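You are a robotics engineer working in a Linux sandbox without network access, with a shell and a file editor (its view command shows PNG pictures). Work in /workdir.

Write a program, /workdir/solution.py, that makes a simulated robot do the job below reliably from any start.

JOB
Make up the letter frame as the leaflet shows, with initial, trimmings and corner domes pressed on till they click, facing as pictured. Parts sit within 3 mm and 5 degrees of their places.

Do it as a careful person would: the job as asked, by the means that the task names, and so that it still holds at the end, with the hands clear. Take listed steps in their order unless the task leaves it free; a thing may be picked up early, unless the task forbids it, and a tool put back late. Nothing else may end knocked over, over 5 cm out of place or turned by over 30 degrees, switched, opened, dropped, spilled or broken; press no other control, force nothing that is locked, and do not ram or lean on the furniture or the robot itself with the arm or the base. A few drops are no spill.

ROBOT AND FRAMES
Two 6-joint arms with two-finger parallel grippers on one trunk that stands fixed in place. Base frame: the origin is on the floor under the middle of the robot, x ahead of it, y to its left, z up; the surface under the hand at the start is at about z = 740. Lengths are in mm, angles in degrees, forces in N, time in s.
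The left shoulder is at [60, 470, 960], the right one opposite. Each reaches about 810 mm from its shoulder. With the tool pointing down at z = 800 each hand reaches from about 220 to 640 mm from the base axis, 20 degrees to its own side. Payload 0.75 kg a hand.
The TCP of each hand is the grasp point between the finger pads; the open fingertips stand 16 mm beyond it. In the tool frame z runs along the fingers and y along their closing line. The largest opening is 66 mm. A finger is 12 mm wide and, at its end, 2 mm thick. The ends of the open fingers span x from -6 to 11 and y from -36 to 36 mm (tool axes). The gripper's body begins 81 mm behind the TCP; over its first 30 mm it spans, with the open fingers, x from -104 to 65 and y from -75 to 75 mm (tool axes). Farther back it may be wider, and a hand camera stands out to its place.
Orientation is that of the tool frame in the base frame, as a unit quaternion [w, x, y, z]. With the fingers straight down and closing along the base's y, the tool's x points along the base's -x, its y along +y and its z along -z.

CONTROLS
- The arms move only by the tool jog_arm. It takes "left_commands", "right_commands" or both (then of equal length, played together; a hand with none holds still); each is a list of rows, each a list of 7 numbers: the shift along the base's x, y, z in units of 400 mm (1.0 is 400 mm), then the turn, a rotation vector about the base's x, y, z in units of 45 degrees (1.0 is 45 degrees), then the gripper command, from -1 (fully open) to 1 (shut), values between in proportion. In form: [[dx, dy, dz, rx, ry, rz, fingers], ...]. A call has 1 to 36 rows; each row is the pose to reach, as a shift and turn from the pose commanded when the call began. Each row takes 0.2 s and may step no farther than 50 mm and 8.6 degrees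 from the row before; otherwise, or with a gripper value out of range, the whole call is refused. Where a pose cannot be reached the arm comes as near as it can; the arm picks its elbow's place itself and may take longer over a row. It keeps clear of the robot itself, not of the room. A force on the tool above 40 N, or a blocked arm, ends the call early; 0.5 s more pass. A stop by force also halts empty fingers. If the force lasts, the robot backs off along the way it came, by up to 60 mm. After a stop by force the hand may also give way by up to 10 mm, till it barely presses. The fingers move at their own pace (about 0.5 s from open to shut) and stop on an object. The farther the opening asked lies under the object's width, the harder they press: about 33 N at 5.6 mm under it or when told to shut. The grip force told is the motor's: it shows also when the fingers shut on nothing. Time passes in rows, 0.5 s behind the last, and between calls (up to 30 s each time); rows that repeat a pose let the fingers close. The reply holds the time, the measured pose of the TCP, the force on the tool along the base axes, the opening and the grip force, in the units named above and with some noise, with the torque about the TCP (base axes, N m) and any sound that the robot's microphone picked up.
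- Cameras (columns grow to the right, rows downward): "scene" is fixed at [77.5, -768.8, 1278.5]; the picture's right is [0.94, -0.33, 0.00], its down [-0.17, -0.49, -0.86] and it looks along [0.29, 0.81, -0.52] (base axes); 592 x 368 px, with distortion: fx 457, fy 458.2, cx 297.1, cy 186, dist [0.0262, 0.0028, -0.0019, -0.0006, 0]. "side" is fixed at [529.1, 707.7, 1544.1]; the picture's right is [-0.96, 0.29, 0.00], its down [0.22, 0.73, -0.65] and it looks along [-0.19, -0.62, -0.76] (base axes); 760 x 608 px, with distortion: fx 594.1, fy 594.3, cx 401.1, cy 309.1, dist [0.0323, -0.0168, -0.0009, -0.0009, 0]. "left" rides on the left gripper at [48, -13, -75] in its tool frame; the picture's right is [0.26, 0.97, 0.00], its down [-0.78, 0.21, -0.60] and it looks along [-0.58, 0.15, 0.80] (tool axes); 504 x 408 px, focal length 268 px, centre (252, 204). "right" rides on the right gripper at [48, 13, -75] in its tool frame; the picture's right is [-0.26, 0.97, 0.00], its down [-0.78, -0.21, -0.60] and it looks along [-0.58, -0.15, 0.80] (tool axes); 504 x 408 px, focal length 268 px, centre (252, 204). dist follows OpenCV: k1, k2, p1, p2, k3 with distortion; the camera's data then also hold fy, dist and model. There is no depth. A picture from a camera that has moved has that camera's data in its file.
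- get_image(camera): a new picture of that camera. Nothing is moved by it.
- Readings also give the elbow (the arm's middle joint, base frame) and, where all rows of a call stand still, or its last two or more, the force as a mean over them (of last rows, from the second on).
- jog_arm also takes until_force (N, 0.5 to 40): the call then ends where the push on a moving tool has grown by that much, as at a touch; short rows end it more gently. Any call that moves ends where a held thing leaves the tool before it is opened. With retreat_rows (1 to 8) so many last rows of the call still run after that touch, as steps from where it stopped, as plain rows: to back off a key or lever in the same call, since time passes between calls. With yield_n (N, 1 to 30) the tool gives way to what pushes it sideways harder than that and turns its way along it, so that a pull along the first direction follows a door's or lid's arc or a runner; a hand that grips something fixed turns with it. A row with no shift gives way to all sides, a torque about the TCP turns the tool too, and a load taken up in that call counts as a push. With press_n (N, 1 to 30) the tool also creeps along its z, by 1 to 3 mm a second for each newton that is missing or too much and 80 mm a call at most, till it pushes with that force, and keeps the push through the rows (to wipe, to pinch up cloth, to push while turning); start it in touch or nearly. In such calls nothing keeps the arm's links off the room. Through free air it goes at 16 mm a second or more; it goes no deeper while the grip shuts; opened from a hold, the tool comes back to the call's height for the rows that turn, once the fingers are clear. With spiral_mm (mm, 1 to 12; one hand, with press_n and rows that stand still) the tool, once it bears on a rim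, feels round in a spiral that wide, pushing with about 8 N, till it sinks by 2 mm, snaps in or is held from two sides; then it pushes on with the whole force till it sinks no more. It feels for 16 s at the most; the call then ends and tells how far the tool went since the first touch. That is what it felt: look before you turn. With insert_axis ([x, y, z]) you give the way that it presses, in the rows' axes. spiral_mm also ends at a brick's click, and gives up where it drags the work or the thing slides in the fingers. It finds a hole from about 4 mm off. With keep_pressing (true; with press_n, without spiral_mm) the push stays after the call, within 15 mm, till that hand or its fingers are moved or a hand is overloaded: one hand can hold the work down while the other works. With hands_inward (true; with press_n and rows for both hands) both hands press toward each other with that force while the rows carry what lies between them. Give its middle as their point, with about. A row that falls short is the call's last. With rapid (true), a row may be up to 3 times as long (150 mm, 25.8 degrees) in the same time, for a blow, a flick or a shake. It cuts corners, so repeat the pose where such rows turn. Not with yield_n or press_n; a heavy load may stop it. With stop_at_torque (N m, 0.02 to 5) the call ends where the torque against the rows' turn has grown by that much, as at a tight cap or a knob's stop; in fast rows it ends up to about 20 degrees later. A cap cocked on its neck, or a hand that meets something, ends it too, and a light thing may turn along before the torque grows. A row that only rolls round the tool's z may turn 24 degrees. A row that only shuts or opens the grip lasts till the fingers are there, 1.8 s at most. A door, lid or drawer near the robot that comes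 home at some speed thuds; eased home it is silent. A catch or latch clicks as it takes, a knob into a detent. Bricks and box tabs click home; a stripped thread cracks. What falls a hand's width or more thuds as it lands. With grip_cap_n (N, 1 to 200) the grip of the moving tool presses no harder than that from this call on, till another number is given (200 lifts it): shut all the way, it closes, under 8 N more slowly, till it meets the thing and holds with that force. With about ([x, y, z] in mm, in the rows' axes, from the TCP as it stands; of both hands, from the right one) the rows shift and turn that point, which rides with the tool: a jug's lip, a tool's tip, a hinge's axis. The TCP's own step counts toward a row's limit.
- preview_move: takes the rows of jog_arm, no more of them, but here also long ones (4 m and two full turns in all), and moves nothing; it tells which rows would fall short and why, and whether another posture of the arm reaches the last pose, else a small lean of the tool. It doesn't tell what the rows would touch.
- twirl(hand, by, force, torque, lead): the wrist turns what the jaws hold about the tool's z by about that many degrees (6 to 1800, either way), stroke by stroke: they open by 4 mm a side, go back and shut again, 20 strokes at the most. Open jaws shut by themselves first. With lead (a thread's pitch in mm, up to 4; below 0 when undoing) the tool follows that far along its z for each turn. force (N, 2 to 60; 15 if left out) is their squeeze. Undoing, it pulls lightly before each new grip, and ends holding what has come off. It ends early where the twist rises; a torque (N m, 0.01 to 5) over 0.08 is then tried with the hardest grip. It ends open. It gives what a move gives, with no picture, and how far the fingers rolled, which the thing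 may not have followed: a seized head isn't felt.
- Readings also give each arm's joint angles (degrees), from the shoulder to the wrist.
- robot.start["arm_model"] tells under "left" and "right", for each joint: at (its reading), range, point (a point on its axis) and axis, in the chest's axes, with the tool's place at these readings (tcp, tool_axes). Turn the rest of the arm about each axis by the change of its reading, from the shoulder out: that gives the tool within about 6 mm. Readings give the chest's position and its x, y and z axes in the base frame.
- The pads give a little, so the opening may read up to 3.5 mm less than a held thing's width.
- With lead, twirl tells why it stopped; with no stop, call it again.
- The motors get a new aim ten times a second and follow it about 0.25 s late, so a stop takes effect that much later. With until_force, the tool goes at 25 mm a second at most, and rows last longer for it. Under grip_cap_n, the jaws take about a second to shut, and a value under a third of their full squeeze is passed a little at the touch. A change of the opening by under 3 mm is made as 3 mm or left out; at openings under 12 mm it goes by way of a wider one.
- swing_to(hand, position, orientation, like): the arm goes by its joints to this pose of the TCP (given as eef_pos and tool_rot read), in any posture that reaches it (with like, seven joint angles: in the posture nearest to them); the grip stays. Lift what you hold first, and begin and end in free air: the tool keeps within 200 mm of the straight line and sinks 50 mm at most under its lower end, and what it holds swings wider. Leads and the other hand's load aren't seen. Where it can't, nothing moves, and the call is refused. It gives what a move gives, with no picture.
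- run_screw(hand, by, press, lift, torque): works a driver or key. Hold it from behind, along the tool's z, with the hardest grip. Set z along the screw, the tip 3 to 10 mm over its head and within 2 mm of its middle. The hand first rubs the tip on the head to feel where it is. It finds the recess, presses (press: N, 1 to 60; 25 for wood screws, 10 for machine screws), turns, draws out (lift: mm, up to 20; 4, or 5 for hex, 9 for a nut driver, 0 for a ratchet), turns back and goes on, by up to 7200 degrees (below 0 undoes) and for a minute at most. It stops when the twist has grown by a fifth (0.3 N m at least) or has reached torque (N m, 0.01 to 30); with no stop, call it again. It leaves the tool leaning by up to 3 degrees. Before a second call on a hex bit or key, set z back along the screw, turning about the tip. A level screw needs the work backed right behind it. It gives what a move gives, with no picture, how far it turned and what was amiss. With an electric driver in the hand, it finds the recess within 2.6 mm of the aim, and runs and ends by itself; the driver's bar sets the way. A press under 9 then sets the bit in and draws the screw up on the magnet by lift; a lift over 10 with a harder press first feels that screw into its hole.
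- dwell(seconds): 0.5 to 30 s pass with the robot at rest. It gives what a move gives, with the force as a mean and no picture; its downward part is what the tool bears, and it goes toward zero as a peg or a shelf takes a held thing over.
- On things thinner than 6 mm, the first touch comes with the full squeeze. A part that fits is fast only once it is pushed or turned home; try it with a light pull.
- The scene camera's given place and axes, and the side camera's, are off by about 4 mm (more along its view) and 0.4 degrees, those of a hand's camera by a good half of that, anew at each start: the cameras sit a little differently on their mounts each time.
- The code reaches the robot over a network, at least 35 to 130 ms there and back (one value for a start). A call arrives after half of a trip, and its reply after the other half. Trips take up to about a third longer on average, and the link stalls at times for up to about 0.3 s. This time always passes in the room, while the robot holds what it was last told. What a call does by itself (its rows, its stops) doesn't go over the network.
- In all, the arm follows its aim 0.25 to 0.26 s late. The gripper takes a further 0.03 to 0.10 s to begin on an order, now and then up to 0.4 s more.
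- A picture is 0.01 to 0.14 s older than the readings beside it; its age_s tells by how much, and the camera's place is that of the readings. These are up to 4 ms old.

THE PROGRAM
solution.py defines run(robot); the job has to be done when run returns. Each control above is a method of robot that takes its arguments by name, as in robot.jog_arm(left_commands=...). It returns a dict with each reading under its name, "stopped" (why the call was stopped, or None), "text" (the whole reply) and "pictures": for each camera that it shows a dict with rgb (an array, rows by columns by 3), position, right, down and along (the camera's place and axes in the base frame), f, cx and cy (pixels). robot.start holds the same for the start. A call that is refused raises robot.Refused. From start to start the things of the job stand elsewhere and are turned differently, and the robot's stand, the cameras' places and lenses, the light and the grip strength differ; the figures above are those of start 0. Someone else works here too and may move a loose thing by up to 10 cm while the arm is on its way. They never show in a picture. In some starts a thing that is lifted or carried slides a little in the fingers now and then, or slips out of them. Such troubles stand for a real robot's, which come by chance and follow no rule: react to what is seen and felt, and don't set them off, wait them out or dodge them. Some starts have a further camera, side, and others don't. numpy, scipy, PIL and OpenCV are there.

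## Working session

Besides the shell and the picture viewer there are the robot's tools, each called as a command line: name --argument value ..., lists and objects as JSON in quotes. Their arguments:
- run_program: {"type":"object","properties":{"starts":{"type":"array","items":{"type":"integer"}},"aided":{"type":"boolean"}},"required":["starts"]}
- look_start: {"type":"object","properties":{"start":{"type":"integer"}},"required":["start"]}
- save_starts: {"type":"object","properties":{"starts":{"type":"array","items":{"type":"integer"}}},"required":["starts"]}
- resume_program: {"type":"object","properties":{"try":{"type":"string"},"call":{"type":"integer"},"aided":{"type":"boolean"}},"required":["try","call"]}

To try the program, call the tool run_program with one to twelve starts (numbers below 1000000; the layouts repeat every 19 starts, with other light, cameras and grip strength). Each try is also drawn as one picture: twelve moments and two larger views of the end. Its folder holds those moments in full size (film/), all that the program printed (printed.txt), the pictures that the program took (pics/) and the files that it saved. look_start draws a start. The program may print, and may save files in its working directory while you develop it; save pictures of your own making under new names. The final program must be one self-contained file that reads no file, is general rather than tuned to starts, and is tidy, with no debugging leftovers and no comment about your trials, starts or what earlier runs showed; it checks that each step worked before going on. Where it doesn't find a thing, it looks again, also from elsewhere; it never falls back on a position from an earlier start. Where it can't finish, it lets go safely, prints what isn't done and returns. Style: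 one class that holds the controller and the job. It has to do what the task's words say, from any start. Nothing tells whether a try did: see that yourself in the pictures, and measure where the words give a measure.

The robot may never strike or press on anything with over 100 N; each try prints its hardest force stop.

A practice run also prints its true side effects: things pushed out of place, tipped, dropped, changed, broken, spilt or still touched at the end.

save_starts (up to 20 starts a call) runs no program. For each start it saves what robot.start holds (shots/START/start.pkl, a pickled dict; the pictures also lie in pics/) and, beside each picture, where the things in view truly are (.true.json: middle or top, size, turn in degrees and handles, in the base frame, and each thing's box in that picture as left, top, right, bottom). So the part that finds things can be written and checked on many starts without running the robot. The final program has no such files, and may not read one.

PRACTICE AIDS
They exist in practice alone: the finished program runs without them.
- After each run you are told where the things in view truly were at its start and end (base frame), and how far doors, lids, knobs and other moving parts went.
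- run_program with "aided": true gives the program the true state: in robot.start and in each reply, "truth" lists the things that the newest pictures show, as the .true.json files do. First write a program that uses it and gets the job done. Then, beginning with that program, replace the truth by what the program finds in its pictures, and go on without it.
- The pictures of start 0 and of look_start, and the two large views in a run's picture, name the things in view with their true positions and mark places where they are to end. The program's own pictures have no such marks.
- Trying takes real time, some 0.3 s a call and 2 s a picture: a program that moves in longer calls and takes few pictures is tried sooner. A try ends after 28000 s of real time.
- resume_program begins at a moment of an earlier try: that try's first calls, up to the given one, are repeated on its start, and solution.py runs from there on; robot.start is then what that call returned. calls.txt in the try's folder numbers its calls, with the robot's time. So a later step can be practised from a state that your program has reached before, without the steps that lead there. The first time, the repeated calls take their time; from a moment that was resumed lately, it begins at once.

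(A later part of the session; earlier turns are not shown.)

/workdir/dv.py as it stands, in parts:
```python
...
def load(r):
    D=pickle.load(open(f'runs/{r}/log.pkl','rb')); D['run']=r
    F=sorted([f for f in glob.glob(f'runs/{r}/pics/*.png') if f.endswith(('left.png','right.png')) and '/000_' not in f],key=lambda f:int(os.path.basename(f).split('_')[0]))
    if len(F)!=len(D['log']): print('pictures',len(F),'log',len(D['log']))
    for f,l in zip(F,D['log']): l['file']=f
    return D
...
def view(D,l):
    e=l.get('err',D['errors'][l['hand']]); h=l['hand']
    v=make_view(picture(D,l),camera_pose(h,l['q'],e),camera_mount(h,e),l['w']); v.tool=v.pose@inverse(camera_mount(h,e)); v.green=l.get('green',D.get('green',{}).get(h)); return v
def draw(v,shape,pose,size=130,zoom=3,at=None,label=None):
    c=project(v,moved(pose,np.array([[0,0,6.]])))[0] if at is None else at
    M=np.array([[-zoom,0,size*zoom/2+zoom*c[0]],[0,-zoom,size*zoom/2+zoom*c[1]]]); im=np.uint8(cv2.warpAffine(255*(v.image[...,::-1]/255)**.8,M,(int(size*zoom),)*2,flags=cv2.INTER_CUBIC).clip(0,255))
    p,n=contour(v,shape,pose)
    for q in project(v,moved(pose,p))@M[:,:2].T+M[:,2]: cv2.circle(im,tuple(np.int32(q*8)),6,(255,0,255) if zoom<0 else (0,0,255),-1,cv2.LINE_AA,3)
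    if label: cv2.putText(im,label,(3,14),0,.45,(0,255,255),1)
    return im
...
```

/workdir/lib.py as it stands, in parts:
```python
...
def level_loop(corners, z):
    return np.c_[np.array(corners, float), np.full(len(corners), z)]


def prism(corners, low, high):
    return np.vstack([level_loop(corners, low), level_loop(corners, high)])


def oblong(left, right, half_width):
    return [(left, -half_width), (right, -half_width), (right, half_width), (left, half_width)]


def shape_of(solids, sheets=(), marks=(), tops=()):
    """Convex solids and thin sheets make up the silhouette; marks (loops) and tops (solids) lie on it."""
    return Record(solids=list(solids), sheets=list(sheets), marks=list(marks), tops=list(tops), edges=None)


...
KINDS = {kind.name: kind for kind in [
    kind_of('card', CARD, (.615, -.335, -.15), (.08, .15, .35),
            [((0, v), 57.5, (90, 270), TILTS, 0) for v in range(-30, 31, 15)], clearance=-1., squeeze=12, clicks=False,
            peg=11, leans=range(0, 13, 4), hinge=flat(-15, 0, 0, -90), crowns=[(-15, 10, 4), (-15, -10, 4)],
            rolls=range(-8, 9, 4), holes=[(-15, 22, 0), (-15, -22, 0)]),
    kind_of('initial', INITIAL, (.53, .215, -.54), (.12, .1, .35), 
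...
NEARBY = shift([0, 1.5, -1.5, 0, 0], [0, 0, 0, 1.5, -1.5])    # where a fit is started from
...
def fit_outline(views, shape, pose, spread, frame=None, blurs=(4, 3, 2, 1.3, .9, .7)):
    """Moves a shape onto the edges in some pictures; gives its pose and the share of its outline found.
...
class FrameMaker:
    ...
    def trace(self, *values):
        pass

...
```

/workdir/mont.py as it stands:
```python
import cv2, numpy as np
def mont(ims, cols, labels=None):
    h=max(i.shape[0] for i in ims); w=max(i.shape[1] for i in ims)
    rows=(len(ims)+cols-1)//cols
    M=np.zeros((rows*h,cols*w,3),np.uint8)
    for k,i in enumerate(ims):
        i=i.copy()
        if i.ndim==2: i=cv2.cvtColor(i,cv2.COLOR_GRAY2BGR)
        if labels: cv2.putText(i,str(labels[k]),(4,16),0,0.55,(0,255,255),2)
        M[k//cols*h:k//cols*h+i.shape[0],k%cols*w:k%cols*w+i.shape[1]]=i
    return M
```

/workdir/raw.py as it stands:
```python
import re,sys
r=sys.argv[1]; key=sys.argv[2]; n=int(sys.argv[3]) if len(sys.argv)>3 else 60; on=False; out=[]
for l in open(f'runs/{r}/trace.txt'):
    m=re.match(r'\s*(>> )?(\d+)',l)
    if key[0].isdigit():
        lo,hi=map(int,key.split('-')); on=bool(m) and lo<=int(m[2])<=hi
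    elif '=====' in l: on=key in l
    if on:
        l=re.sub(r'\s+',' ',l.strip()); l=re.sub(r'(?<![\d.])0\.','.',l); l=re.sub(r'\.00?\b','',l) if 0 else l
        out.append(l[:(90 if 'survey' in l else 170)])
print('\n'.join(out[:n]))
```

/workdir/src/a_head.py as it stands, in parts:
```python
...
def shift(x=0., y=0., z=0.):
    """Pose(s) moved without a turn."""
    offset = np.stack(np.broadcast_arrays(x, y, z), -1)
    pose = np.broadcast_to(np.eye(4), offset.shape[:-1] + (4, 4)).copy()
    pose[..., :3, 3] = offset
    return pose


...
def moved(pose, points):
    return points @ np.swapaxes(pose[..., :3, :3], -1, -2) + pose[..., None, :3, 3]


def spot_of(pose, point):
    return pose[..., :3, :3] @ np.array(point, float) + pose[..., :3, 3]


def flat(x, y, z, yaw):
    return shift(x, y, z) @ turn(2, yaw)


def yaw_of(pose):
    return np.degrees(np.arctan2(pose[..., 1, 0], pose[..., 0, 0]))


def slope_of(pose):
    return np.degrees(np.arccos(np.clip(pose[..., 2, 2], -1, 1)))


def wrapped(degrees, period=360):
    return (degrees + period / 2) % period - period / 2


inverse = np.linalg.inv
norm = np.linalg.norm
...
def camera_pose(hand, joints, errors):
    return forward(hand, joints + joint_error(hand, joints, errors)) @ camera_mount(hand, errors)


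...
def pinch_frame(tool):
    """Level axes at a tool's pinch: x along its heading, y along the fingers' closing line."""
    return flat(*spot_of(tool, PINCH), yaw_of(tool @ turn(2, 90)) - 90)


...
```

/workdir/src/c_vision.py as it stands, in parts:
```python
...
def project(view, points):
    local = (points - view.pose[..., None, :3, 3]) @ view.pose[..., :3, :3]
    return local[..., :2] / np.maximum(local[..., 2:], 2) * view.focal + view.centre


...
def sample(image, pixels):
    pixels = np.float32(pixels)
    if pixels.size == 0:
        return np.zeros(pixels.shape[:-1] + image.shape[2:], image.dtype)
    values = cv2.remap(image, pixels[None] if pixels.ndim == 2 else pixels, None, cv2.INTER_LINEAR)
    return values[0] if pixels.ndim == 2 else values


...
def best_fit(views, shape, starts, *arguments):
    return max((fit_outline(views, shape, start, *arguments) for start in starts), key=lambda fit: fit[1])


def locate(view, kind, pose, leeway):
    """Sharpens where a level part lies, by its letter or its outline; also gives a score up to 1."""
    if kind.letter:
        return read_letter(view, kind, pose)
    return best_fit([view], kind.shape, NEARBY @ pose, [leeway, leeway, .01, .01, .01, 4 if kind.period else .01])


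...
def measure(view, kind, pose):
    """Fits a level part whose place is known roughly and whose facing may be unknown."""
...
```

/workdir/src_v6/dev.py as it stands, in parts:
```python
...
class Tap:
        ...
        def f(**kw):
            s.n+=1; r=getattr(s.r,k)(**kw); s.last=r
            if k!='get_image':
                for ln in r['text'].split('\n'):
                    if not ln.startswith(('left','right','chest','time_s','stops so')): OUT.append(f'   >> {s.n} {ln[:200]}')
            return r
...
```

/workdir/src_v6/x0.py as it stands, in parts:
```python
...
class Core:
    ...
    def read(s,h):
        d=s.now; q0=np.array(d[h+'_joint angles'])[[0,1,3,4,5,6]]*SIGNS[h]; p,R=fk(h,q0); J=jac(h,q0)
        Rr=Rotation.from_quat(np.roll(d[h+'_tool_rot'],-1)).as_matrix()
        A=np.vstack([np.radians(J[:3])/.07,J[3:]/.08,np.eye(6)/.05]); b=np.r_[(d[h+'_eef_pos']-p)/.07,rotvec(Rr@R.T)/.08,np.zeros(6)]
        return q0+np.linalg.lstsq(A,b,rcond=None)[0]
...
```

View /workdir/v.png

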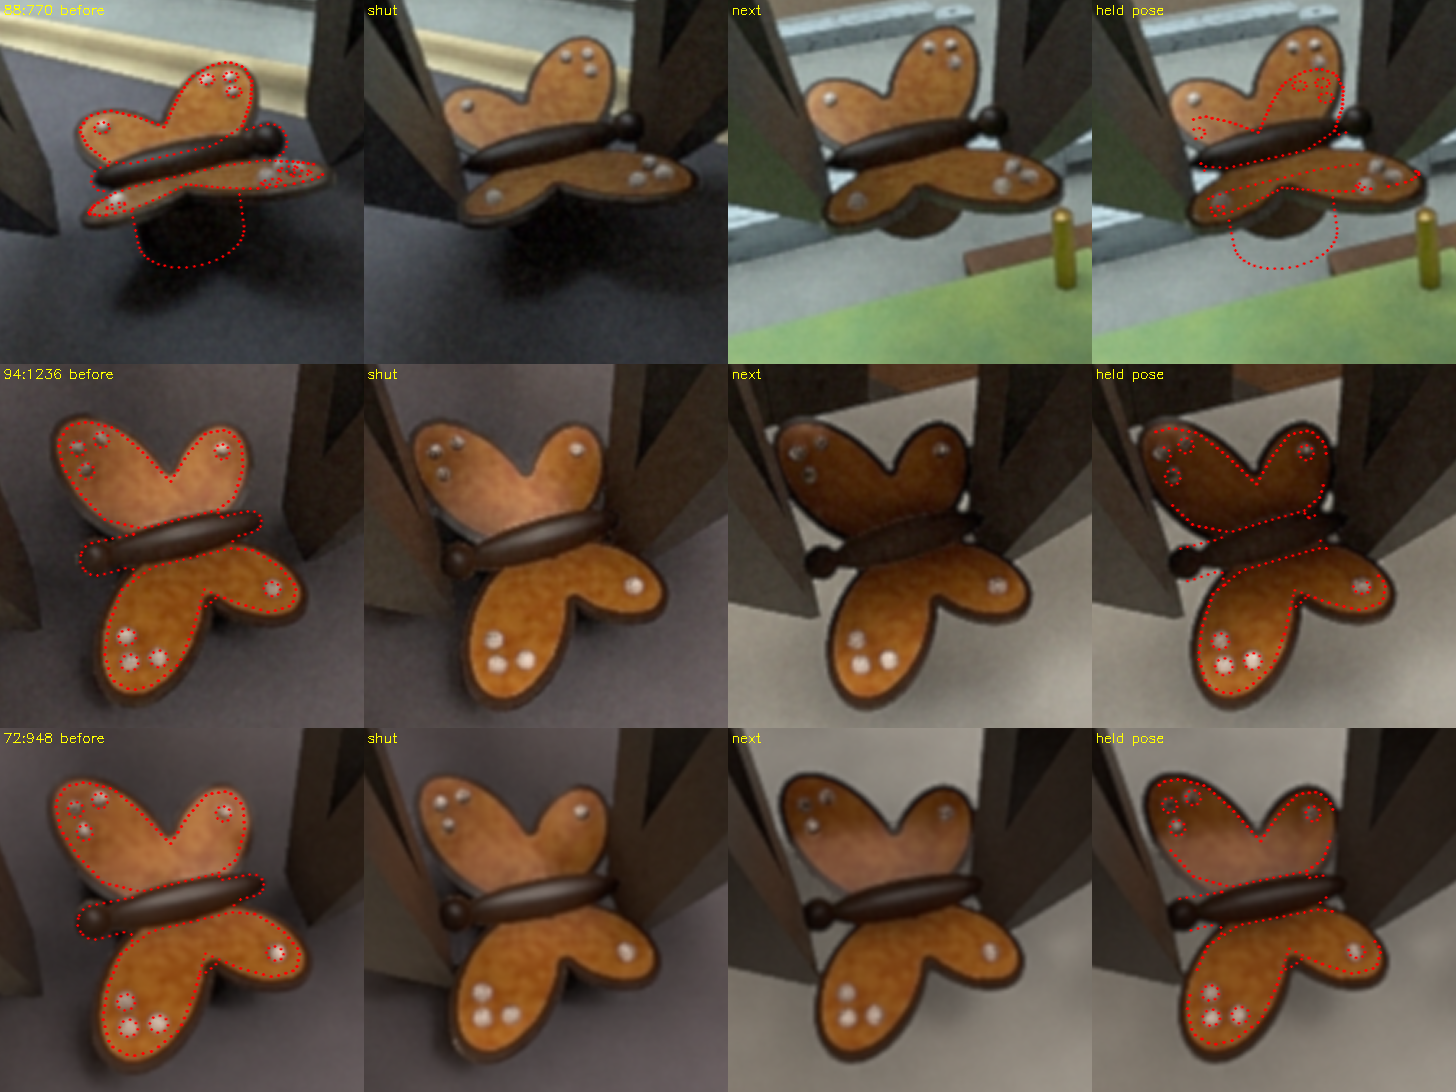

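```bash
cd /workdir; cat > t87.py <<'E'
# collects views of placed parts
from dv import *
import collections
out=collections.defaultdict(list)
for r in sorted(glob.glob('runs/029_*')):
    r=os.path.basename(r); D=load(r)
    for l in D['log']:
        cam=camera_pose(l['hand'],l['q'],l['err'])
        for k,(name,p,done) in enumerate(l['parts']):
            if done and KINDS[name].size<100:
                c=spot_of(p,(0,0,10)); d=c-cam[:3,3]
                px=project(Record(pose=cam,focal=267.5,centre=np.array([251.5,203.5])),c[None])[0]
                if norm(d)<175 and 60<px[0]<440 and 30<px[1]<260 and not l['held']:
                    out[name].append((r,l['n'],k,np.degrees(np.arccos(-d[2]/norm(d))),norm(d)))
pickle.dump(dict(out),open('placed.pkl','wb'))
for k,v in out.items(): print(k,len(v),np.histogram([x[3] for x in v],[0,20,35,45,55,65,90])[0])
E
python3 t87.py; cat > t88.py <<'E'
from dv import *
import functools
P=pickle.load(open('placed.pkl','rb')); loadc=functools.lru_cache(None)(load); rng=np.random.default_rng(0)
def cases(name,m=60):
    V=P[name]; res=[]
    for lo,hi in ((0,30),(30,45),(45,55),(55,65),(65,90)):
        W=[x for x in V if lo<=x[3]<hi]; W=[W[i] for i in rng.permutation(len(W))]; got=0
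        for r,n,k,ang,d in W:
            D=loadc(r); l=[l for l in D['log'] if l['n']==n][0]; v=view(D,l); p=l['parts'][k][1]; K=KINDS[name]
            if sample(v.clear,project(v,moved(p,K.corners))).mean()>.9:
                res.append((lo,v,p,r,n)); got+=1
                if got>=m//5: break
    return res
if __name__=='__main__':
  for name in sys.argv[1:]:
    K=KINDS[name]; R={}
    for lo,v,p,r,n in cases(name):
        q,s=best_fit([v],K.shape,NEARBY@p,[3,3,.01,.01,.01,20 if K.period and not K.letter else .01]) if 'rose' not in name else measure(v,K,p)
        d=(p-v.pose)[:2,3]; d/=norm(d); R.setdefault(lo,[]).append(((q-p)[:2,3]@d,s))
    print(name,' | '.join('%d: n%d %.1f±%.1f s%.2f'%(lo,len(x),np.median(np.array(x)[:,0]),np.std(np.array(x)[:,0]),np.median(np.array(x)[:,1])) for lo,x in R.items()))
E
python3 t88.py butterfly 'leaf sprig' initial 'corner dome' 'large rose' 'small rose' 'medium rose' 'blue bead'
```

```text
initial 115 [ 7 21 16 46 23  2]
yellow bead 72 [12 22 18 12  6  2]
white bead 55 [12  8 20 14  1  0]
blue bead 74 [32 23 10  8  1  0]
large rose 85 [ 8 34 17 16  9  1]
small rose 104 [28 31 21 22  2  0]
medium rose 52 [11 16 16  7  2  0]
butterfly 16 [10  2  2  1  1  0]
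leaf sprig 25 [ 5 16  3  1  0  0]
corner dome 12 [ 0 11  1  0  0  0]
butterfly 0: n12 -0.2±0.4 s0.63 | 30: n1 0.3±0.0 s0.58 | 55: n1 -0.8±0.0 s0.58
leaf sprig 0: n12 0.1±0.6 s0.65 | 30: n1 -0.2±0.0 s0.67
initial 0: n11 -0.4±0.5 s0.66 | 30: n2 -0.1±0.1 s0.66 | 45: n2 0.7±0.6 s0.70 | 55: n4 0.8±0.8 s0.74 | 65: n2 1.0±0.6 s0.75
corner dome 0: n5 -0.3±0.3 s0.81 | 30: n3 -0.4±0.7 s0.70
large rose 0: n12 0.4±0.5 s0.81 | 30: n12 0.7±0.5 s0.69 | 45: n11 0.7±0.4 s0.66 | 55: n8 1.2±0.6 s0.62 | 65: n1 1.3±0.0 s0.53
small rose 0: n12 0.6±0.3 s0.86 | 30: n12 0.7±0.5 s0.79 | 45: n12 1.0±0.5 s0.71 | 55: n2 1.2±0.1 s0.76
medium rose 0: n12 0.6±0.7 s0.86 | 30: n3 0.6±0.6 s0.82 | 45: n6 1.8±0.4 s0.73 | 55: n1 2.9±0.0 s0.75
blue bead 0: n12 0.3±0.5 s0.56 | 30: n12 0.8±1.0 s0.49 | 45: n5 0.6±0.3 s0.62 | 55: n1 1.0±0.0 s0.62
```

```bash
cd /workdir; cat > t89.py <<'E'
# triples inspect/above/pre-shut of a kind
from dv import *
import re
def triples(name,pat='runs/02[5-9]_*'):
  for r in sorted(glob.glob(pat)):
    r=os.path.basename(r)
    try: D=load(r)
    except: continue
    L=D['log']; T=open(f'runs/{r}/trace.txt').read()
    for i,l in enumerate(L[:-2]):
        if l['name']==name and l['tag']=='pick_up' and L[i+1]['tag'] in('grip','pick_up') and L[i-1]['tag']=='inspect' and L[i+1]['w']>L[i+2]['w']+3:
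            m=[x for x in re.findall(r'^(\d+) rise (\S+)',T,re.M) if l['n']<int(x[0])<L[i+1]['n']]
            if not m: continue
            V=[view(D,x) for x in L[i-1:i+3]]
            p=min([x[1] for x in l['parts'] if x[0]==name and not x[2] and x[1] is not None],key=lambda p:norm((p-V[2].tool)[:2,3]))
            yield r,l['n'],V,p,float(m[0][1])
if __name__=='__main__':
  name=sys.argv[1]; K=KINDS[name]; R=[]
  for r,n,V,p,rise in triples(name):
    a,sa=locate(V[1],K,shift(z=rise)@p,3); b,sb=locate(V[2],K,a,3); f=inverse(pinch_frame(V[2].tool))
    R.append((180-slope_of(V[2].tool),*(f@(a-p))[:2,3],sa,*(f@(b-a))[:2,3],wrapped(yaw_of(b)-yaw_of(a)),sb,rise))
  R=np.array(R)
  for lo,hi in ((-5,8),(8,22),(22,33),(33,43),(43,70)):
    S=R[(R[:,0]>=lo)&(R[:,0]<hi)]
    if len(S): print(name,lo,len(S),np.median(S[:,1:],0),'+-',S[:,[1,4,5,6]].std(0))
E
for k in butterfly initial 'leaf sprig' 'medium rose' 'large rose' 'small rose' 'corner dome'; do python3 t89.py "$k"; done
```

```text
butterfly -5 22 [ 0.14 -0.02  0.66  0.1  -0.02 -0.    0.64 -0.34] +- [0.48 0.28 0.17 0.4 ]
butterfly 8 3 [ 0.48  0.41  0.65 -0.45 -0.03  0.16  0.65  0.02] +- [0.31 0.36 0.15 0.14]
butterfly 22 6 [ 0.45  0.34  0.59 -0.22 -0.13 -0.31  0.56 -0.82] +- [0.38 0.14 0.12 0.68]
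butterfly 33 9 [-0.4  -0.17  0.55 -0.42  0.08 -0.44  0.52  0.49] +- [0.82 0.42 0.18 0.92]
butterfly 43 2 [-0.69 -0.34  0.53 -1.08 -0.08 -0.21  0.58  0.21] +- [0.28 0.37 0.03 0.15]
initial -5 4 [-0.19  0.34  0.59  0.13 -0.2  -0.08  0.55  0.47] +- [0.26 0.31 0.31 0.23]
initial 8 7 [-0.16 -0.15  0.52  0.06 -0.08  0.02  0.5   0.28] +- [0.68 0.63 0.21 0.17]
initial 22 8 [-0.17  0.41  0.57  0.21 -0.02 -0.4   0.5   0.84] +- [0.68 0.25 0.29 0.33]
initial 33 5 [-2.18  0.16  0.6   0.81 -0.51 -0.42  0.52  0.69] +- [1.38 0.83 0.29 0.14]
initial 43 3 [-0.95 -0.07  0.6  -1.11  0.04 -0.82  0.57  0.15] +- [0.45 0.36 0.5  0.62]
leaf sprig 8 27 [-0.   -0.06  0.77  0.22  0.1  -0.09  0.68  0.17] +- [0.42 0.36 0.25 1.5 ]
leaf sprig 22 12 [ 0.41 -0.07  0.77 -0.04 -0.03  0.06  0.71  0.22] +- [0.41 0.34 0.16 1.4 ]
leaf sprig 33 12 [ 0.01 -0.16  0.76  0.03  0.11  0.03  0.68  0.44] +- [0.69 0.92 0.37 2.42]
medium rose -5 14 [ 0.15 -0.01  0.83  0.21 -0.16  0.01  0.75  0.02] +- [0.37 0.46 0.42 0.39]
medium rose 8 11 [-0.06  0.07  0.81  0.14 -0.09 -0.12  0.7  -0.02] +- [0.18 0.28 0.37 0.29]
medium rose 22 2 [ 0.42  0.28  0.67  0.12 -0.13 -0.18  0.53 -0.53] +- [0.76 0.31 0.   0.57]
medium rose 33 3 [-0.75  0.71  0.72 -0.59  0.08 -0.05  0.58  0.27] +- [0.71 0.08 0.14 0.08]
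large rose -5 25 [-0.07 -0.02  0.8   0.18 -0.01 -0.01  0.71 -0.14] +- [0.86 0.46 0.42 1.4 ]
large rose 8 18 [ 0.11 -0.03  0.71  0.11  0.03  0.02  0.58  0.36] +- [0.39 0.32 0.19 0.64]
large rose 22 5 [ 0.31 -0.23  0.67 -0.2  -0.03 -0.18  0.52 -1.21] +- [0.45 0.17 0.17 0.35]
large rose 33 10 [-0.01 -0.04  0.63 -0.14 -0.19 -0.14  0.46  0.61] +- [0.39 0.31 0.18 0.27]
large rose 43 6 [-0.32  0.3   0.58 -0.24 -0.25 -0.43  0.5   0.92] +- [0.35 0.63 0.21 2.2 ]
small rose -5 32 [ 0.2   0.    0.81  0.03 -0.11 -0.04  0.75  0.07] +- [0.49 0.29 0.35 0.24]
small rose 8 20 [ 0.22 -0.04  0.74  0.23 -0.01  0.13  0.59  0.1 ] +- [0.37 0.18 0.2  0.53]
small rose 22 11 [ 0.05 -0.24  0.67 -0.03  0.02  0.02  0.52  0.64] +- [0.33 0.3  0.22 0.51]
small rose 33 7 [ 0.42  0.01  0.63 -0.17 -0.13  0.36  0.56 -0.19] +- [0.58 0.45 0.16 0.39]
corner dome -5 50 [ 0.15  0.09  0.81  0.03  0.06  0.    0.67 -0.17] +- [0.54 0.3  0.27 0.  ]
corner dome 8 26 [ 0.15 -0.08  0.82  0.02  0.11  0.    0.77  0.16] +- [0.5  0.26 0.22 0.  ]
corner dome 22 13 [-0.07 -0.11  0.87  0.08  0.    0.    0.87  0.37] +- [0.56 0.27 0.19 0.  ]
corner dome 33 19 [-0.44  0.09  0.85  0.03 -0.06 -0.    0.86  0.72] +- [0.72 0.53 0.28 0.  ]
corner dome 43 6 [-0.3   0.09  0.88 -0.77  0.06 -0.    0.84  0.27] +- [0.38 0.77 0.25 0.  ]
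```

```bash
cd /workdir; python3 raw.py 029_start89 initial 90 | grep -v 'survey\|upright'; echo; python3 raw.py 029_start60 initial 40
```

```text
193 ===== initial [.0 18.0] cpu 30
196 inspect initial .65 .59 [302.5 -128.8 740.0] 93.31 [2.5 -2.8]
196 plan right .61 tilt 15.00 rest (lean .00 False)
200 above right .57 [.1 .2] .32
208 push .0/8 .0/5 side [-.0 .1]
208 rise .28
216 shut 24.80 .67 [1.5 -.3] 1.14
>> 218 stopped in row 5 (right hand): the held thing left the tool; the commanded pose is now the measured one
218 STOP the right arm was stopped: stopped in row 5 (right hand): the held thing left the tool; the commanded pose is now the measured one
226 inspect initial .37 .23 [308.9 -130.3 740.0] 80.98 [-15.9 -19.9]
229 inspect initial .47 .28 [287.4 -123.9 740.0] 91.26 [-21.5 6.4]
232 inspect initial .66 .64 [289.0 -107.2 740.0] 91.05 [1.7 16.7]
240 askew .66 [288.9 -107.4 739.8] .75 -.68
240 inspect initial .68 .80 [289.1 -108.0 740.0] 91.35 [.1 -.8]
240 inspect initial .56 .83 [288.5 -106.8 740.0] 91.58 [-.5 .4]
240 truth ()
240 plan right .59 tilt 15.00 rest (lean .00 False)
244 above right .54 [.7 -.6] -.34
254 push -.0/8 -.1/4 side [-.0 -.0]
254 rise .13
261 shut 24.80 .61 [.6 -.4] .09
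266 hover .67 [.3 .0] -2.50 .21 24.80
270 at [-.6 .2 -.8]
275 push -.4/4 -.7/8 -4.4/9 -4.4/12 -4.5/7 side [.7 -.8]
275 set .00 .00 1.81 0
279 unsure .54 [.5 .6 .0] .13
283 unsure .53 [-3.3 -.8 .0] .18
287 unsure .55 [.5 1.3 .0] .13
291 inspect initial .77 .50 [460.5 -21.7 751.9] -89.00 [.6 2.9]
299 askew .49 [460.3 -24.5 753.1] 1.10 .74
299 inspect initial .37 .52 [477.4 -34.0 751.9] -89.42 [16.9 -12.3]
299 inspect initial .65 .35 [454.0 -10.2 751.9] 93.13 [-6.5 11.4]
299 truth (([456.0 -30.0 759.0] -90.00 0))
299 plan right 2.11 tilt 35.00 rest (lean .00 False)
303 above right .39 [-3.0 .3] .29
311 push -.1/6 -.2/3 side [-.1 .0]
311 rise .69
320 shut 32.90 .29 [-.4 .1] -3.16
326 inspect initial .76 .54 [459.7 -22.7 751.9] -89.22 [-17.7 11.3]
329 inspect initial .77 .50 [462.5 -29.4 751.9] 90.43 [2.8 -6.7]
336 askew .45 [461.9 -29.1 752.4] .52 .15
336 inspect initial .63 .37 [454.8 -.9 751.9] -88.68 [-7.7 28.5]
336 inspect initial .34 .48 [480.1 -26.1 751.9] 89.65 [17.6 3.3]
336 truth (([457.0 -31.0 759.0] -90.00 0))
336 plan right 5.29 tilt 10.00 rest ([270.7 47.1 740.0] 91.00)
339 above right .44 [-1.1 1.9] .72
>> 348 heard: snap
349 push -1.2/18 -1.2/15 side [.3 .2]
349 rise 11.98
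380 inspect initial .77 .51 [462.0 -29.8 751.9] 91.02 [.0 -3.8]
387 askew .43 [460.9 -29.4 752.4] .51 .21
387 inspect initial .64 .36 [453.5 -19.2 751.9] 1.67 [-8.5 10.5]
387 inspect initial .34 .51 [487.3 -28.1 751.9] 90.47 [25.3 1.6]
387 truth (([457.0 -31.0 758.0] -90.00 0))
387 plan right 5.66 tilt 5.00 rest ([300.9 32.6 740.0] -104.00)
391 above right .48 [-1.9 -.4] -.28
399 push -.0/16 -.2/17 side [.1 .4]
399 rise 12.18
403 inspect initial .73 .51 [459.4 -22.7 751.9] -88.00 [-2.6 7.0]
411 askew .58 [460.7 -25.3 752.1] 1.34 -.46
411 inspect initial .35 .48 [477.3 -23.0 751.9] 91.27 [17.9 -.2]
411 inspect initial .64 .38 [455.5 -12.4 751.9] 90.92 [-3.9 10.4]
411 truth (([457.0 -31.0 758.0] -90.00 0))
414 placed .67 [-.5 .6 .0] .28

243 ===== initial [.0 18.0] cpu 35
246 inspect initial .66 .68 [232.7 -16.1 740.0] 146.36 [.7 1.9]
246 plan left 1.05 tilt 30.00 rest (lean .00 False)
250 above left .71 [.1 -2.7] -.43
257 push -.1/10 .1/6 side [.1 -.1]
257 rise 1.49
265 shut 25.90 .68 [.0 .4] -3.08
270 hover .82 [.1 -.0] -.47 .28 25.90
273 at [-.0 -1.6 -.5]
277 push -1.7/3 -4.4/3 -5.1/6 -4.1/3 side [.9 1.3]
277 set .00 .00 1.38 0
281 unsure .46 [-.1 2.6 .0] -.49
284 unsure .55 [-.6 1.5 .0] -1.20
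288 unsure .61 [2.7 -3.5 .0] .64
292 inspect initial .58 .58 [446.5 73.1 752.0] -89.72 [-.9 .4]
300 askew .53 [448.0 72.3 753.2] 1.49 .27
300 upright .53
300 inspect initial .76 .43 [440.6 62.5 752.0] -89.66 [-6.0 -10.6]
300 inspect initial .32 .52 [472.8 69.2 752.0] 90.48 [26.3 -3.9]
300 truth (([457.0 70.0 759.0] -90.00 0))
302 placed .62 [1.2 3.0 .0] .20
>> 315 heard: snap
316 push -3.2/8 -3.5/16 -3.6/17 -4.6/17 -4.2/9 side [-.2 .0]
316 pressed left .00 .48 [.1 .2] (0 0) -2.16 1
320 unsure .49 [-.1 -.0 1.5] -.27
323 unsure .60 [-.6 -1.1 1.5] -.06
327 placed .64 [-.3 .7 1.5] .11
```

```bash
cd /workdir; cat > t90.py <<'E'
from dv import *
K=KINDS['initial']; ims=[]
for r,ns in (('89',(279,283,287,291)),('60',(281,284,288,292)),('74',None)):
    D=load('029_start'+r); L=[l for l in D['log'] if (l['n'] in ns if ns else l['name']=='initial' and l['tag']=='facing_error')][:4]
    for l in L:
        v=view(D,l); p=l['board']@flat(0,18,5,0); q,s=locate(v,K,p,2)
        ims.append(draw(v,K.shape,q,220,1.7,None,f'{r}:{l["n"]} {s:.2f} {(inverse(p)@q)[:2,3].round(1)}'))
cv2.imwrite('v.png',mont(ims,4))
E
python3 t90.py
```

```text
(no output)
```

View /workdir/v.png

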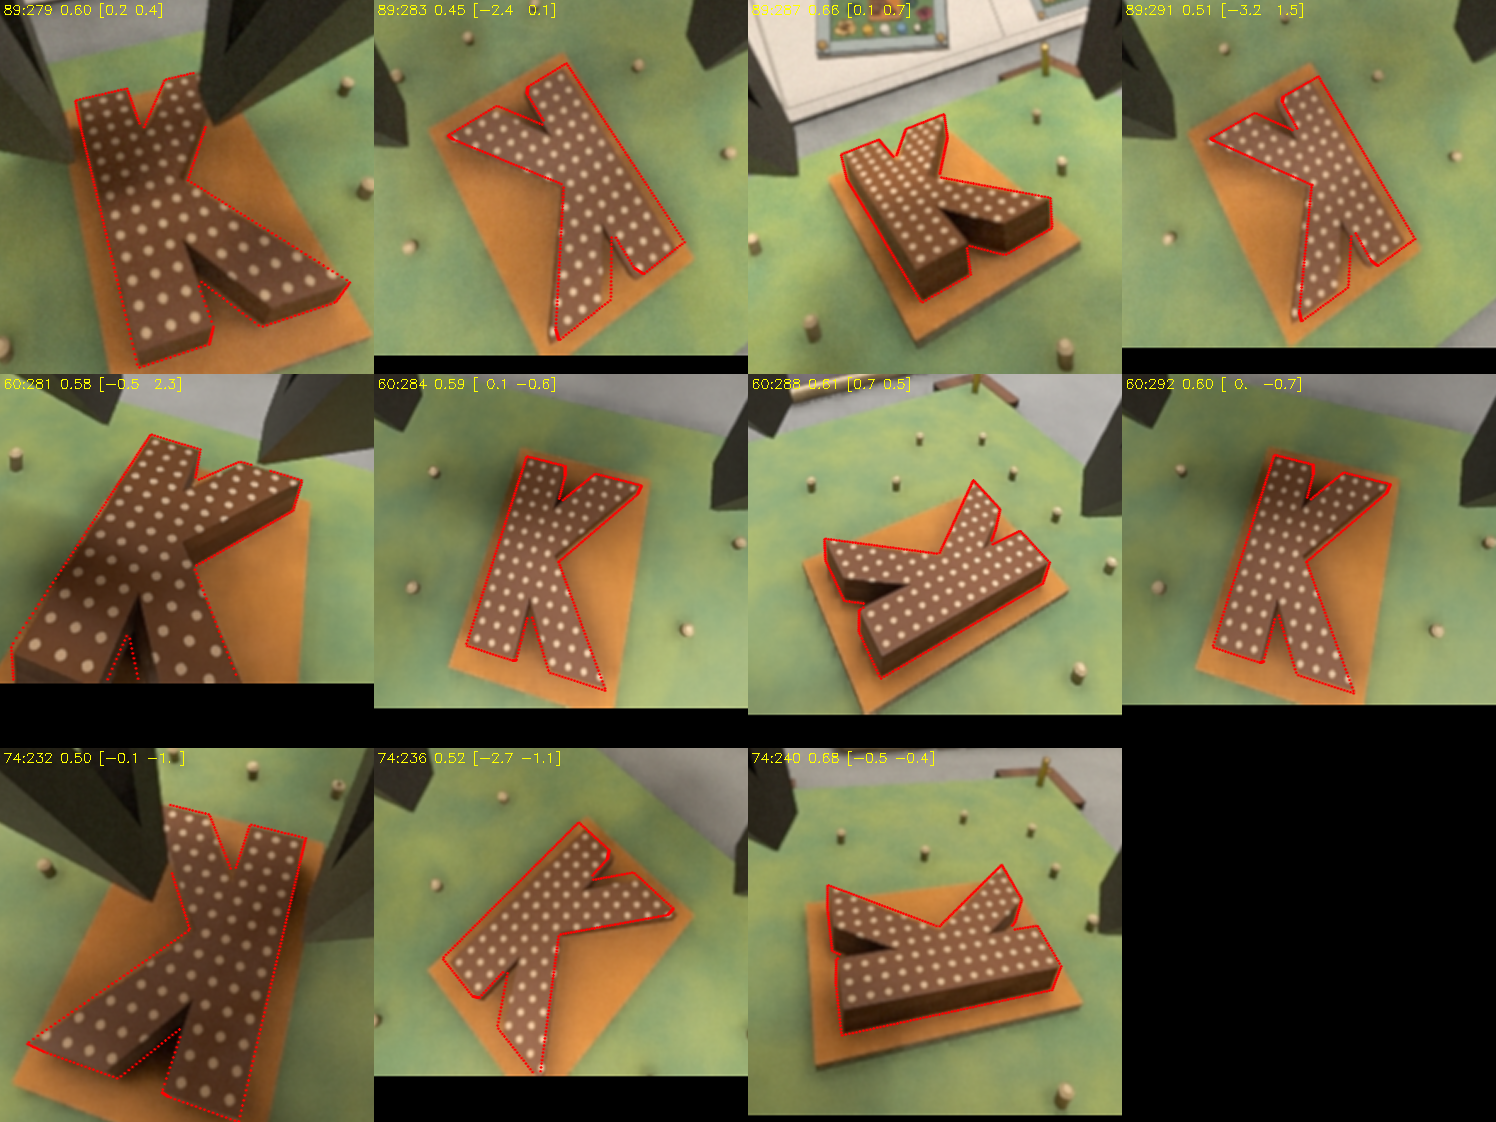

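```bash
cd /workdir; cat > t91.py <<'E'
from dv import *
import lib
K=KINDS['initial']
def plain(v,pose,mm=4.2):
    size=int(mm*v.focal/norm((v.pose-pose)[:3,3]))|1
    return Record(**{**vars(v),'light':cv2.morphologyEx(v.light,cv2.MORPH_OPEN,cv2.getStructuringElement(cv2.MORPH_ELLIPSE,(size,size)))})
C=[]
for r in sorted(glob.glob('runs/029_*')):
    r=os.path.basename(r); D=load(r)
    for l in D['log']:
        if l['name']=='initial' and l['tag'] in('facing_error','press'): C.append((r,l['n'],view(D,l),l['board']@flat(0,18,4.7,0)))
pickle.dump(C,open('k.pkl','wb'))
for mm in (0,3.5,4.5,5.5):
    R=[]
    for r,n,v,p in C:
        w=plain(v,p,mm) if mm else v
        q,s=locate(w,K,p,2); wrong=max(fit_outline([w],K.shape,p@flat(x,y,0,a),[5,5,1,.3,.3,12])[1] for x,y,a in ((0,0,180),(10,0,180),(-20,0,180),(0,0,90),(0,15,180),(0,-15,180)))
        R.append((s,wrong,norm((q-p)[:2,3])))
    R=np.array(R); print(mm,len(R),'score',np.percentile(R[:,0],[0,10,50,90]),'wrong',np.percentile(R[:,1],[50,90,100]),'off',np.percentile(R[:,2],[50,90,100]))
ims=[]
for r,n,v,p in C[:60:8]:
    w=plain(v,p,4.5); w.image=255*w.light**(1/2.2); q,s=locate(w,K,p,2); ims.append(draw(w,K.shape,q,200,1.85,None,'%.2f'%s))
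cv2.imwrite('v.png',mont(ims,4))
E
python3 t91.py
```

```text
0 53 score [0.43 0.51 0.61 0.7 ] wrong [0.49 0.55 0.6 ] off [0.96 2.15 3.09]
3.5 53 score [0.49 0.54 0.63 0.71] wrong [0.42 0.49 0.57] off [0.82 1.73 2.81]
4.5 53 score [0.48 0.55 0.62 0.7 ] wrong [0.38 0.47 0.53] off [0.82 1.72 2.78]
5.5 53 score [0.49 0.55 0.62 0.7 ] wrong [0.38 0.46 0.52] off [0.82 1.71 2.79]
```

View /workdir/v.png

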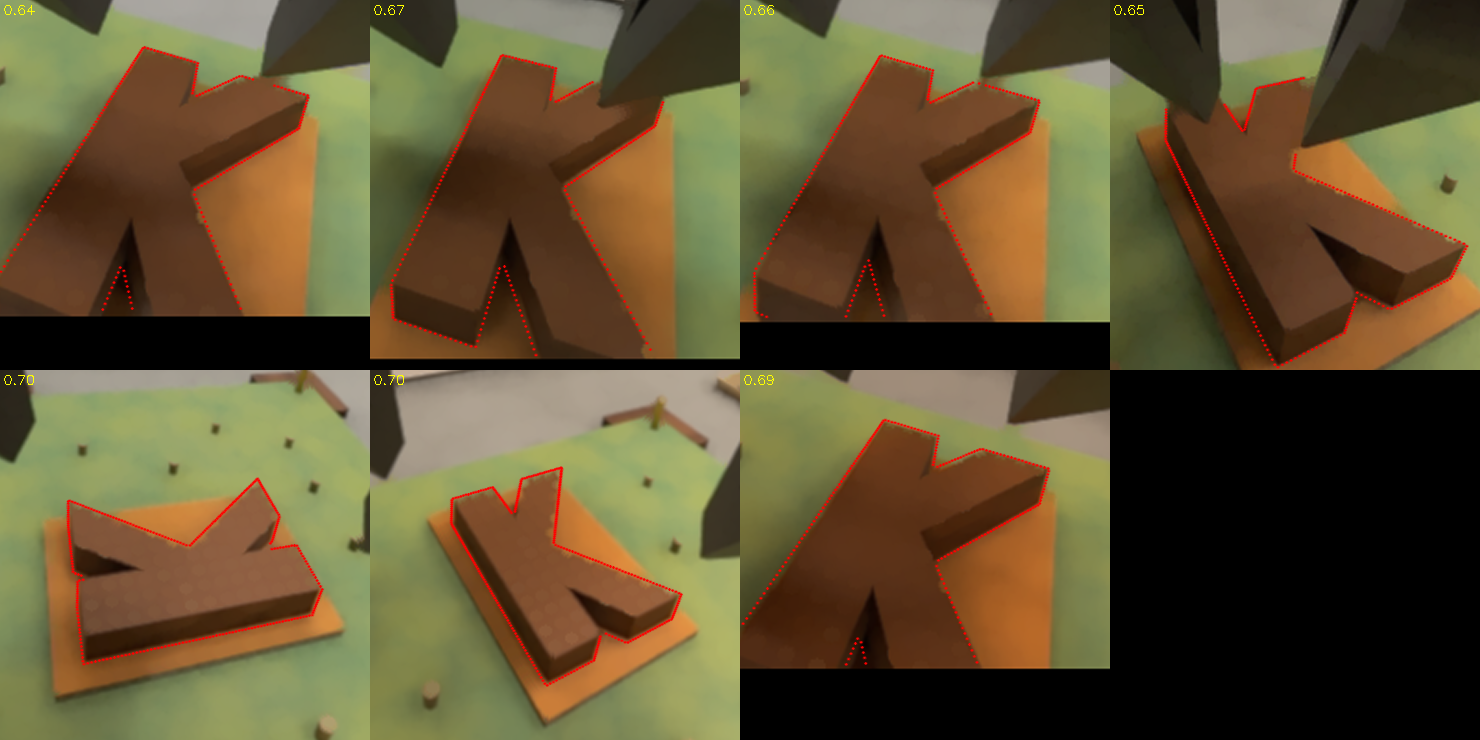

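```bash
cd /workdir; cat > t92.py <<'E'
from dv import *
K=KINDS['initial']
def plain(v,pose,mm=4.5):
    size=int(mm*v.focal/norm((v.pose-pose)[:3,3]))|1
    return Record(**{**vars(v),'light':cv2.morphologyEx(v.light,cv2.MORPH_OPEN,cv2.getStructuringElement(cv2.MORPH_ELLIPSE,(size,size)))})
C=[]
for r in sorted(glob.glob('runs/029_*')):
    r=os.path.basename(r); D=load(r)
    for l in D['log']:
        if l['name']=='initial' and l['tag']=='pick_up' and l['parts'][1][1][2,3]<745:
            v=plain(view(D,l),l['parts'][1][1]); C.append((v,locate(v,K,l['parts'][1][1],3)[0]))
n0=len(C)
for r,n,v,p in pickle.load(open('k.pkl','rb'))[::3]:
    v=plain(v,p); C.append((v,locate(v,K,p,2)[0]))
def shape(x,marks=False):
    l,r,h,c,t,a,n,z=x; arm=np.array([(r,0),(c,0),(t,h),(a,h),(r,n)])
    half=np.array([(c,0),(t,h),(a,h),(r,n),(r,h),(l,h)])
    return shape_of([prism(q,0,z) for q in (oblong(l,r,h),arm,arm*[1,-1])],marks=[level_loop(np.vstack([half,half[:0:-1]*[1,-1]]),z)] if marks else [])
def ev(x,marks=False,upd=False):
    S=shape(x,marks); F=[fit_outline([v],S,p,[2,2,1,.3,.3,2],None,(2,1.3,.9,.7)) for v,p in C]; s=np.array([f[1] for f in F])
    if upd: print('z',np.round([f[0][2,3]-p[2,3] for f,(v,p) in zip(F,C)],1)); print(s[:n0].mean(),s[n0:].mean())
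    return s.mean()
x=np.array([-23.7,-7.4,34,-1.6,23.7,5,17,12]); best=ev(x,upd=True); print(best,ev(x,True))
for step in (.5,.3,.2):
    for i in range(8):
        for sg in (1,-1):
            while True:
                y=x.copy(); y[i]+=sg*step; s=ev(y)
                if s>best: best,x=s,y
                else: break
    print(x,best)
print(ev(x,True,True))
E
time python3 t92.py
```

```text
z [-0.8 -2.3 -0.   0.6 -2.1 -2.7 -1.3  0.1 -2.4 -0.8 -0.5 -1.2 -1.4 -1.5  0.4  0.7 -1.6 -0.3 -0.3 -1.8 -0.3 -1.4  0.1 -1.3 -1.3 -1.1 -1.2 -0.8 -0.2  0.   0.2 -0.7]
0.6769905384784465 0.6516464384494879
0.6627344822121572 0.6366336447567178
[-23.2  -6.9  34.   -2.6  23.7   6.   15.5  12.5] 0.7478927353159721
[-23.2  -7.2  34.   -2.6  24.    6.   15.2  12.5] 0.7658290015692946
[-23.2  -7.2  34.   -2.4  24.    6.   15.2  12.3] 0.7668845419916036
z [ 0.2 -1.6  0.5  0.4 -1.1 -1.8 -1.   0.6 -1.  -0.8 -0.2 -0.9 -1.1 -0.5  1.   1.1 -1.2 -0.1  0.2 -1.1  0.  -1.2  0.2 -0.5 -1.   0.1 -0.9 -0.8  0.1  0.2  0.5 -0.7]
0.780338186533963 0.7511380633397841
0.7639131172372373
real	0m20.349s
user	0m20.216s
sys	0m0.284s
```

```bash
cd /workdir; cat >> t92.py <<'E'
from scipy.optimize import minimize
C=[(v,fit_outline([v],shape(x),p,[2,2,1,.3,.3,2])[0]) for v,p in C]
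r=minimize(lambda y:-ev(np.r_[y,12]),x[:7],method='Nelder-Mead',options=dict(initial_simplex=np.vstack([x[:7],x[:7]+.5*np.eye(7)]),maxfev=200))
print(r.x,r.fun, ev(np.r_[r.x,12],True,True))
E
time python3 t92.py | tail -3
```

```text
z [0.6 0.4 0.3 0.5 0.5 0.5 0.4 0.3 0.3 0.4 0.3 0.4 0.3 0.5 0.4 0.9 0.1 0.4 0.3 0.4 0.4 0.1 0.4 0.2 0.4 0.2 0.2 0.2 0.4 0.3 1.  0.1]
0.7888552878846958 0.7490783829460509
[-23.14  -7.06  34.01  -2.31  23.99   5.98  15.19] -0.7726860578881518 0.7664807788567081
real	1m8.895s
user	1m8.688s
sys	0m0.218s
```

```bash
cd /workdir; python3 raw.py 029_start88 moulding 200 | grep -v 'survey\|upright\|hover\|inspect\|above\|rise' | cut -c1-140 | head -75
```

```text
987 ===== long moulding [.0 79.0] cpu 44
992 plan left 3.76 tilt 25.00 rest (lean .00 False)
1004 push -.8/6 -.8/6 -.7/3 side [-.3 .1]
1011 shut 20.80 .73 [-.2 -.1] .04
1012 twist -1.00
1021 at [-.3 -.6 1.5]
1029 swayed 2 -.33
1030 push -4.5/3 -8.5/2 -14.4/5 -14.1/8 -14.1/11 -14.0/13 -19.3/5 -19.3/4 -19.3/1 side [.8 1.1]
1030 set .00 .00 1.17 11
1039 bedded .63 [-.0 -.0 -2.9 -.0 .8 -2.5] .30
1039 ===== long moulding [.0 -79.0] cpu 46
1043 plan left .40 tilt 5.00 rest (lean .00 False)
1053 push -.1/9 .1/2 side [-.0 .0]
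1062 shut 20.80 .70 [.8 -.1] -.03
1063 twist 1.00
1072 at [-1.1 -1.1 .6]
1077 push -1.6/5 -1.6/8 -1.7/12 -1.7/14 -1.7/4 side [-.4 .2]
1077 set .00 .00 17.89 11
1086 at [.1 -1.1 1.0]
1091 push -1.6/6 -1.9/6 -1.9/9 -2.0/12 -8.7/-1 side [-3.6 .7]
1091 set 1.01 .48 18.01 11
1099 at [1.8 -.5 .0]
1103 push -.5/4 -.6/9 -.6/13 -.6/1 side [.3 -.9]
1103 set 1.49 -.54 18.45 11
1109 at [-3.4 .4 2.1]
1114 push -2.3/8 -2.4/12 -2.5/16 -2.5/17 -2.5/3 side [-.4 1.2]
1114 set -1.46 1.53 18.69 11
1124 at [3.1 .2 .2]
1128 push -.0/6 .0/12 .0/13 .1/1 side [-.0 .0]
1128 set 2.51 .45 19.16 11
1136 at [-.3 -3.5 2.3]
1141 push -2.3/6 -2.3/12 -2.3/13 -2.3/12 -2.4/5 side [-.1 .0]
1141 set -.06 -3.00 19.00 11
1150 at [.5 .8 .3]
1155 push -1.0/5 -1.0/7 -1.3/9 -1.3/12 -1.2/2 side [.3 -.8]
1155 set .02 1.00 17.95 11
1172 at [-3.5 -3.2 -.0]
1176 push -.0/9 -.1/15 .0/14 .1/1 side [-.1 .1]
1176 set -3.03 -1.95 18.96 11
1188 at [2.5 -3.3 .2]
1192 push -.0/7 -.0/10 -.0/11 2.4/0 side [.4 -.4]
1192 set 2.46 -2.54 19.16 11
1205 push -.4/4 -.5/1 side [-.1 -.0]
1205 down 1.24
1210 plan left 1.28 tilt 15.00 rest (lean .00 False)
1221 push .0/6 -.1/3 side [-.1 .0]
1230 shut 20.80 .51 [3.8 .3] -.08
1238 at [-.7 -.1 -.8]
1245 push -.3/3 -.8/6 -6.1/4 -11.0/4 -16.1/3 -18.1/11 -18.1/2 side [-.2 -.3]
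1245 set .00 .00 .13 11
1254 bedded .79 [-1.1 -.7 -.9 -1.1 -.7 -1.3] .11
1254 ===== short moulding [-104.0 .0] cpu 53
1257 plan left .00 tilt .00 rest (lean .00 False)
1268 push -.1/10 .0/2 side [-.2 .3]
1278 shut 20.80 .74 [-.5 -.3] .01
1279 twist -1.00
1286 at [.5 -.5 1.0]
1292 push -3.2/3 -4.9/5 -5.2/6 -10.2/5 -13.5/5 -13.6/1 side [-1.9 -.5]
1292 set .00 .00 .50 11
1300 bedded .69 [-.3 .2 -1.1 -.3 .9 -.4] .91
1300 ===== short moulding [104.0 .0] cpu 56
1303 plan left 4.22 tilt 5.00 rest ([270.5 -44.1 740.0] -119.92)
1314 push -.1/5 .0/1 side [-.6 -.3]
1321 shut 20.80 .73 [-.2 -.1] .01
1338 push -.2/9 -.2/2 side [-.0 -.2]
1338 down .41
1345 plan right .16 tilt .00 rest (lean .00 False)
1357 push -.0/10 .1/3 side [.1 -.5]
1366 shut 20.80 .65 [-.4 .2] -.20
1367 twist 1.00
1377 at [.3 .2 .4]
1382 push -1.3/5 -1.5/8 -1.5/11 -1.5/14 -2.0/3 side [-.9 -.6]
1382 set .00 .00 11.87 11
1391 at [2.3 .7 .3]
1395 push -.1/6 -.3/14 -.4/14 -.3/1 side [.4 .3]
```

```bash
cd /workdir; python3 raw.py 029_start89 'short moulding' 200 | grep -v 'survey\|upright\|above\|rise' | cut -c1-150 | head -80
```

```text
1226 ===== short moulding [-104.0 .0] cpu 77
1229 inspect short moulding .79 .78 [392.5 216.3 740.0] 6.20 [.5 -1.7]
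1229 plan left .00 tilt .00 rest (lean .00 False)
1238 push -2.8/3 -3.0/8 -3.0/6 side [-1.2 1.1]
1246 shut 20.80 .70 [.1 -.1] -.01
1247 twist -1.60
1250 hover .66 [-.0 -.1] -.09 .04 20.80
1256 at [-.5 .3 -.8]
1264 swayed 2 -.42
1265 push -2.2/3 -3.6/5 -5.2/5 -5.5/7 -5.8/14 -6.0/12 -11.0/4 -11.1/4 -12.3/1 side [-.8 -2.1]
1265 set .00 .00 1.08 11
1273 bedded .73 [.0 -.6 -1.1 .1 .6 -.4] 1.22
1273 ===== short moulding [104.0 .0] cpu 79
1276 inspect short moulding .78 .75 [331.1 326.0 740.0] 8.15 [-.9 -.0]
1276 plan left 4.25 tilt 5.00 rest ([270.9 32.1 740.0] 61.00)
1285 push -.5/3 -1.0/1 side [-.5 -.0]
1292 shut 20.80 .65 [-.1 -.6] .02
1296 hover .56 [.0 -.1] -.11 -.01 20.80
1307 push .0/11 .0/4 side [.1 -.1]
1307 down 1.28
1312 inspect short moulding .75 .79 [270.4 34.7 740.0] 60.80 [-.5 2.6]
1312 plan right .19 tilt 5.00 rest (lean .00 False)
1322 push .0/8 -.0/3 side [-.0 .1]
1328 shut 20.80 .64 [-.0 -.1] -.09
1329 twist 1.60
>> 1330 stopped in row 4 (right hand): the held thing left the tool; the commanded pose is now the measured one
1330 STOP the right arm was stopped: stopped in row 4 (right hand): the held thing left the tool; the commanded pose is now the measured one
1337 inspect short moulding .33 .26 [291.8 52.3 740.0] 69.28 [-36.2 42.6]
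1341 inspect short moulding .47 .32 [292.4 48.5 740.0] 69.28 [.7 -3.8]
1349 askew .39 [299.2 42.3 750.2] 40.11 3.01
1349 inspect short moulding .51 .43 [285.7 46.1 740.0] 70.41 [-6.7 -2.5]
1349 inspect short moulding .50 .27 [300.0 85.4 740.0] 69.28 [7.6 36.9]
1349 truth (([516.0 -30.0 754.0] -90.00 0) ([437.0 75.0 754.0] .00 0) ([358.0 -29.0 754.0] -90.00 0))
1379 inspect short moulding .47 .30 [306.1 84.2 740.0] 69.44 [20.1 54.2]
1385 inspect short moulding .38 .17 [287.5 43.3 740.0] 66.13 [-18.6 -40.9]
1389 inspect short moulding .41 .21 [285.1 28.4 740.0] 70.11 [-2.4 -15.0]
1396 askew .42 [288.1 27.4 736.5] 18.45 -7.14
1396 inspect short moulding .49 .33 [281.1 52.9 740.0] 69.51 [-4.0 24.5]
1396 inspect short moulding .49 .43 [284.9 16.6 740.0] 69.52 [-.2 -11.7]
1396 truth (([516.0 -30.0 754.0] -90.00 0) ([437.0 75.0 754.0] .00 0) ([358.0 -29.0 754.0] -90.00 0))
1427 inspect short moulding .44 .21 [280.2 45.2 740.0] 69.49 [-15.8 -12.8]
1431 inspect short moulding .46 .29 [291.3 44.1 740.0] 69.51 [11.0 -1.1]
1440 askew .38 [298.9 42.4 750.6] 40.49 3.32
1440 inspect short moulding .51 .38 [285.6 35.7 740.0] 69.67 [-5.6 -8.4]
1440 inspect short moulding .50 .28 [300.1 85.9 740.0] 69.24 [8.8 41.8]
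1440 truth (([516.0 -30.0 754.0] -90.00 0) ([437.0 75.0 754.0] .00 0) ([358.0 -29.0 754.0] -90.00 0))
1471 inspect short moulding .44 .20 [280.1 45.4 740.0] 69.51 [-15.9 -12.6]
1475 inspect short moulding .46 .25 [276.5 4.2 740.0] 69.43 [-3.6 -41.1]
1478 inspect short moulding .41 .15 [294.3 66.8 740.0] 73.68 [17.7 62.6]
1486 askew .41 [301.1 63.1 744.3] 45.88 -3.62
1486 inspect short moulding .51 .38 [278.4 33.9 740.0] 69.39 [-15.9 -32.9]
1486 inspect short moulding .47 .35 [288.3 46.4 740.0] 69.41 [-6.0 -20.4]
1486 truth (([516.0 -30.0 754.0] -90.00 0) ([437.0 75.0 754.0] .00 0) ([358.0 -29.0 754.0] -90.00 0))
1515 inspect short moulding .46 .20 [280.1 44.9 740.0] 69.44 [-17.9 -11.1]
1519 inspect short moulding .46 .18 [284.5 27.0 740.0] 70.38 [4.4 -17.9]
1527 askew .26 [286.6 27.7 735.6] 10.01 -9.50
1527 inspect short moulding .50 .36 [290.1 68.8 740.0] 69.58 [5.6 41.8]
1527 inspect short moulding .50 .25 [302.2 90.9 740.0] 69.28 [17.7 63.9]
1527 truth (([516.0 -30.0 754.0] -90.00 0) ([437.0 75.0 754.0] .00 0) ([358.0 -29.0 754.0] -90.00 0))
1554 FAILED the short moulding would not go on
```

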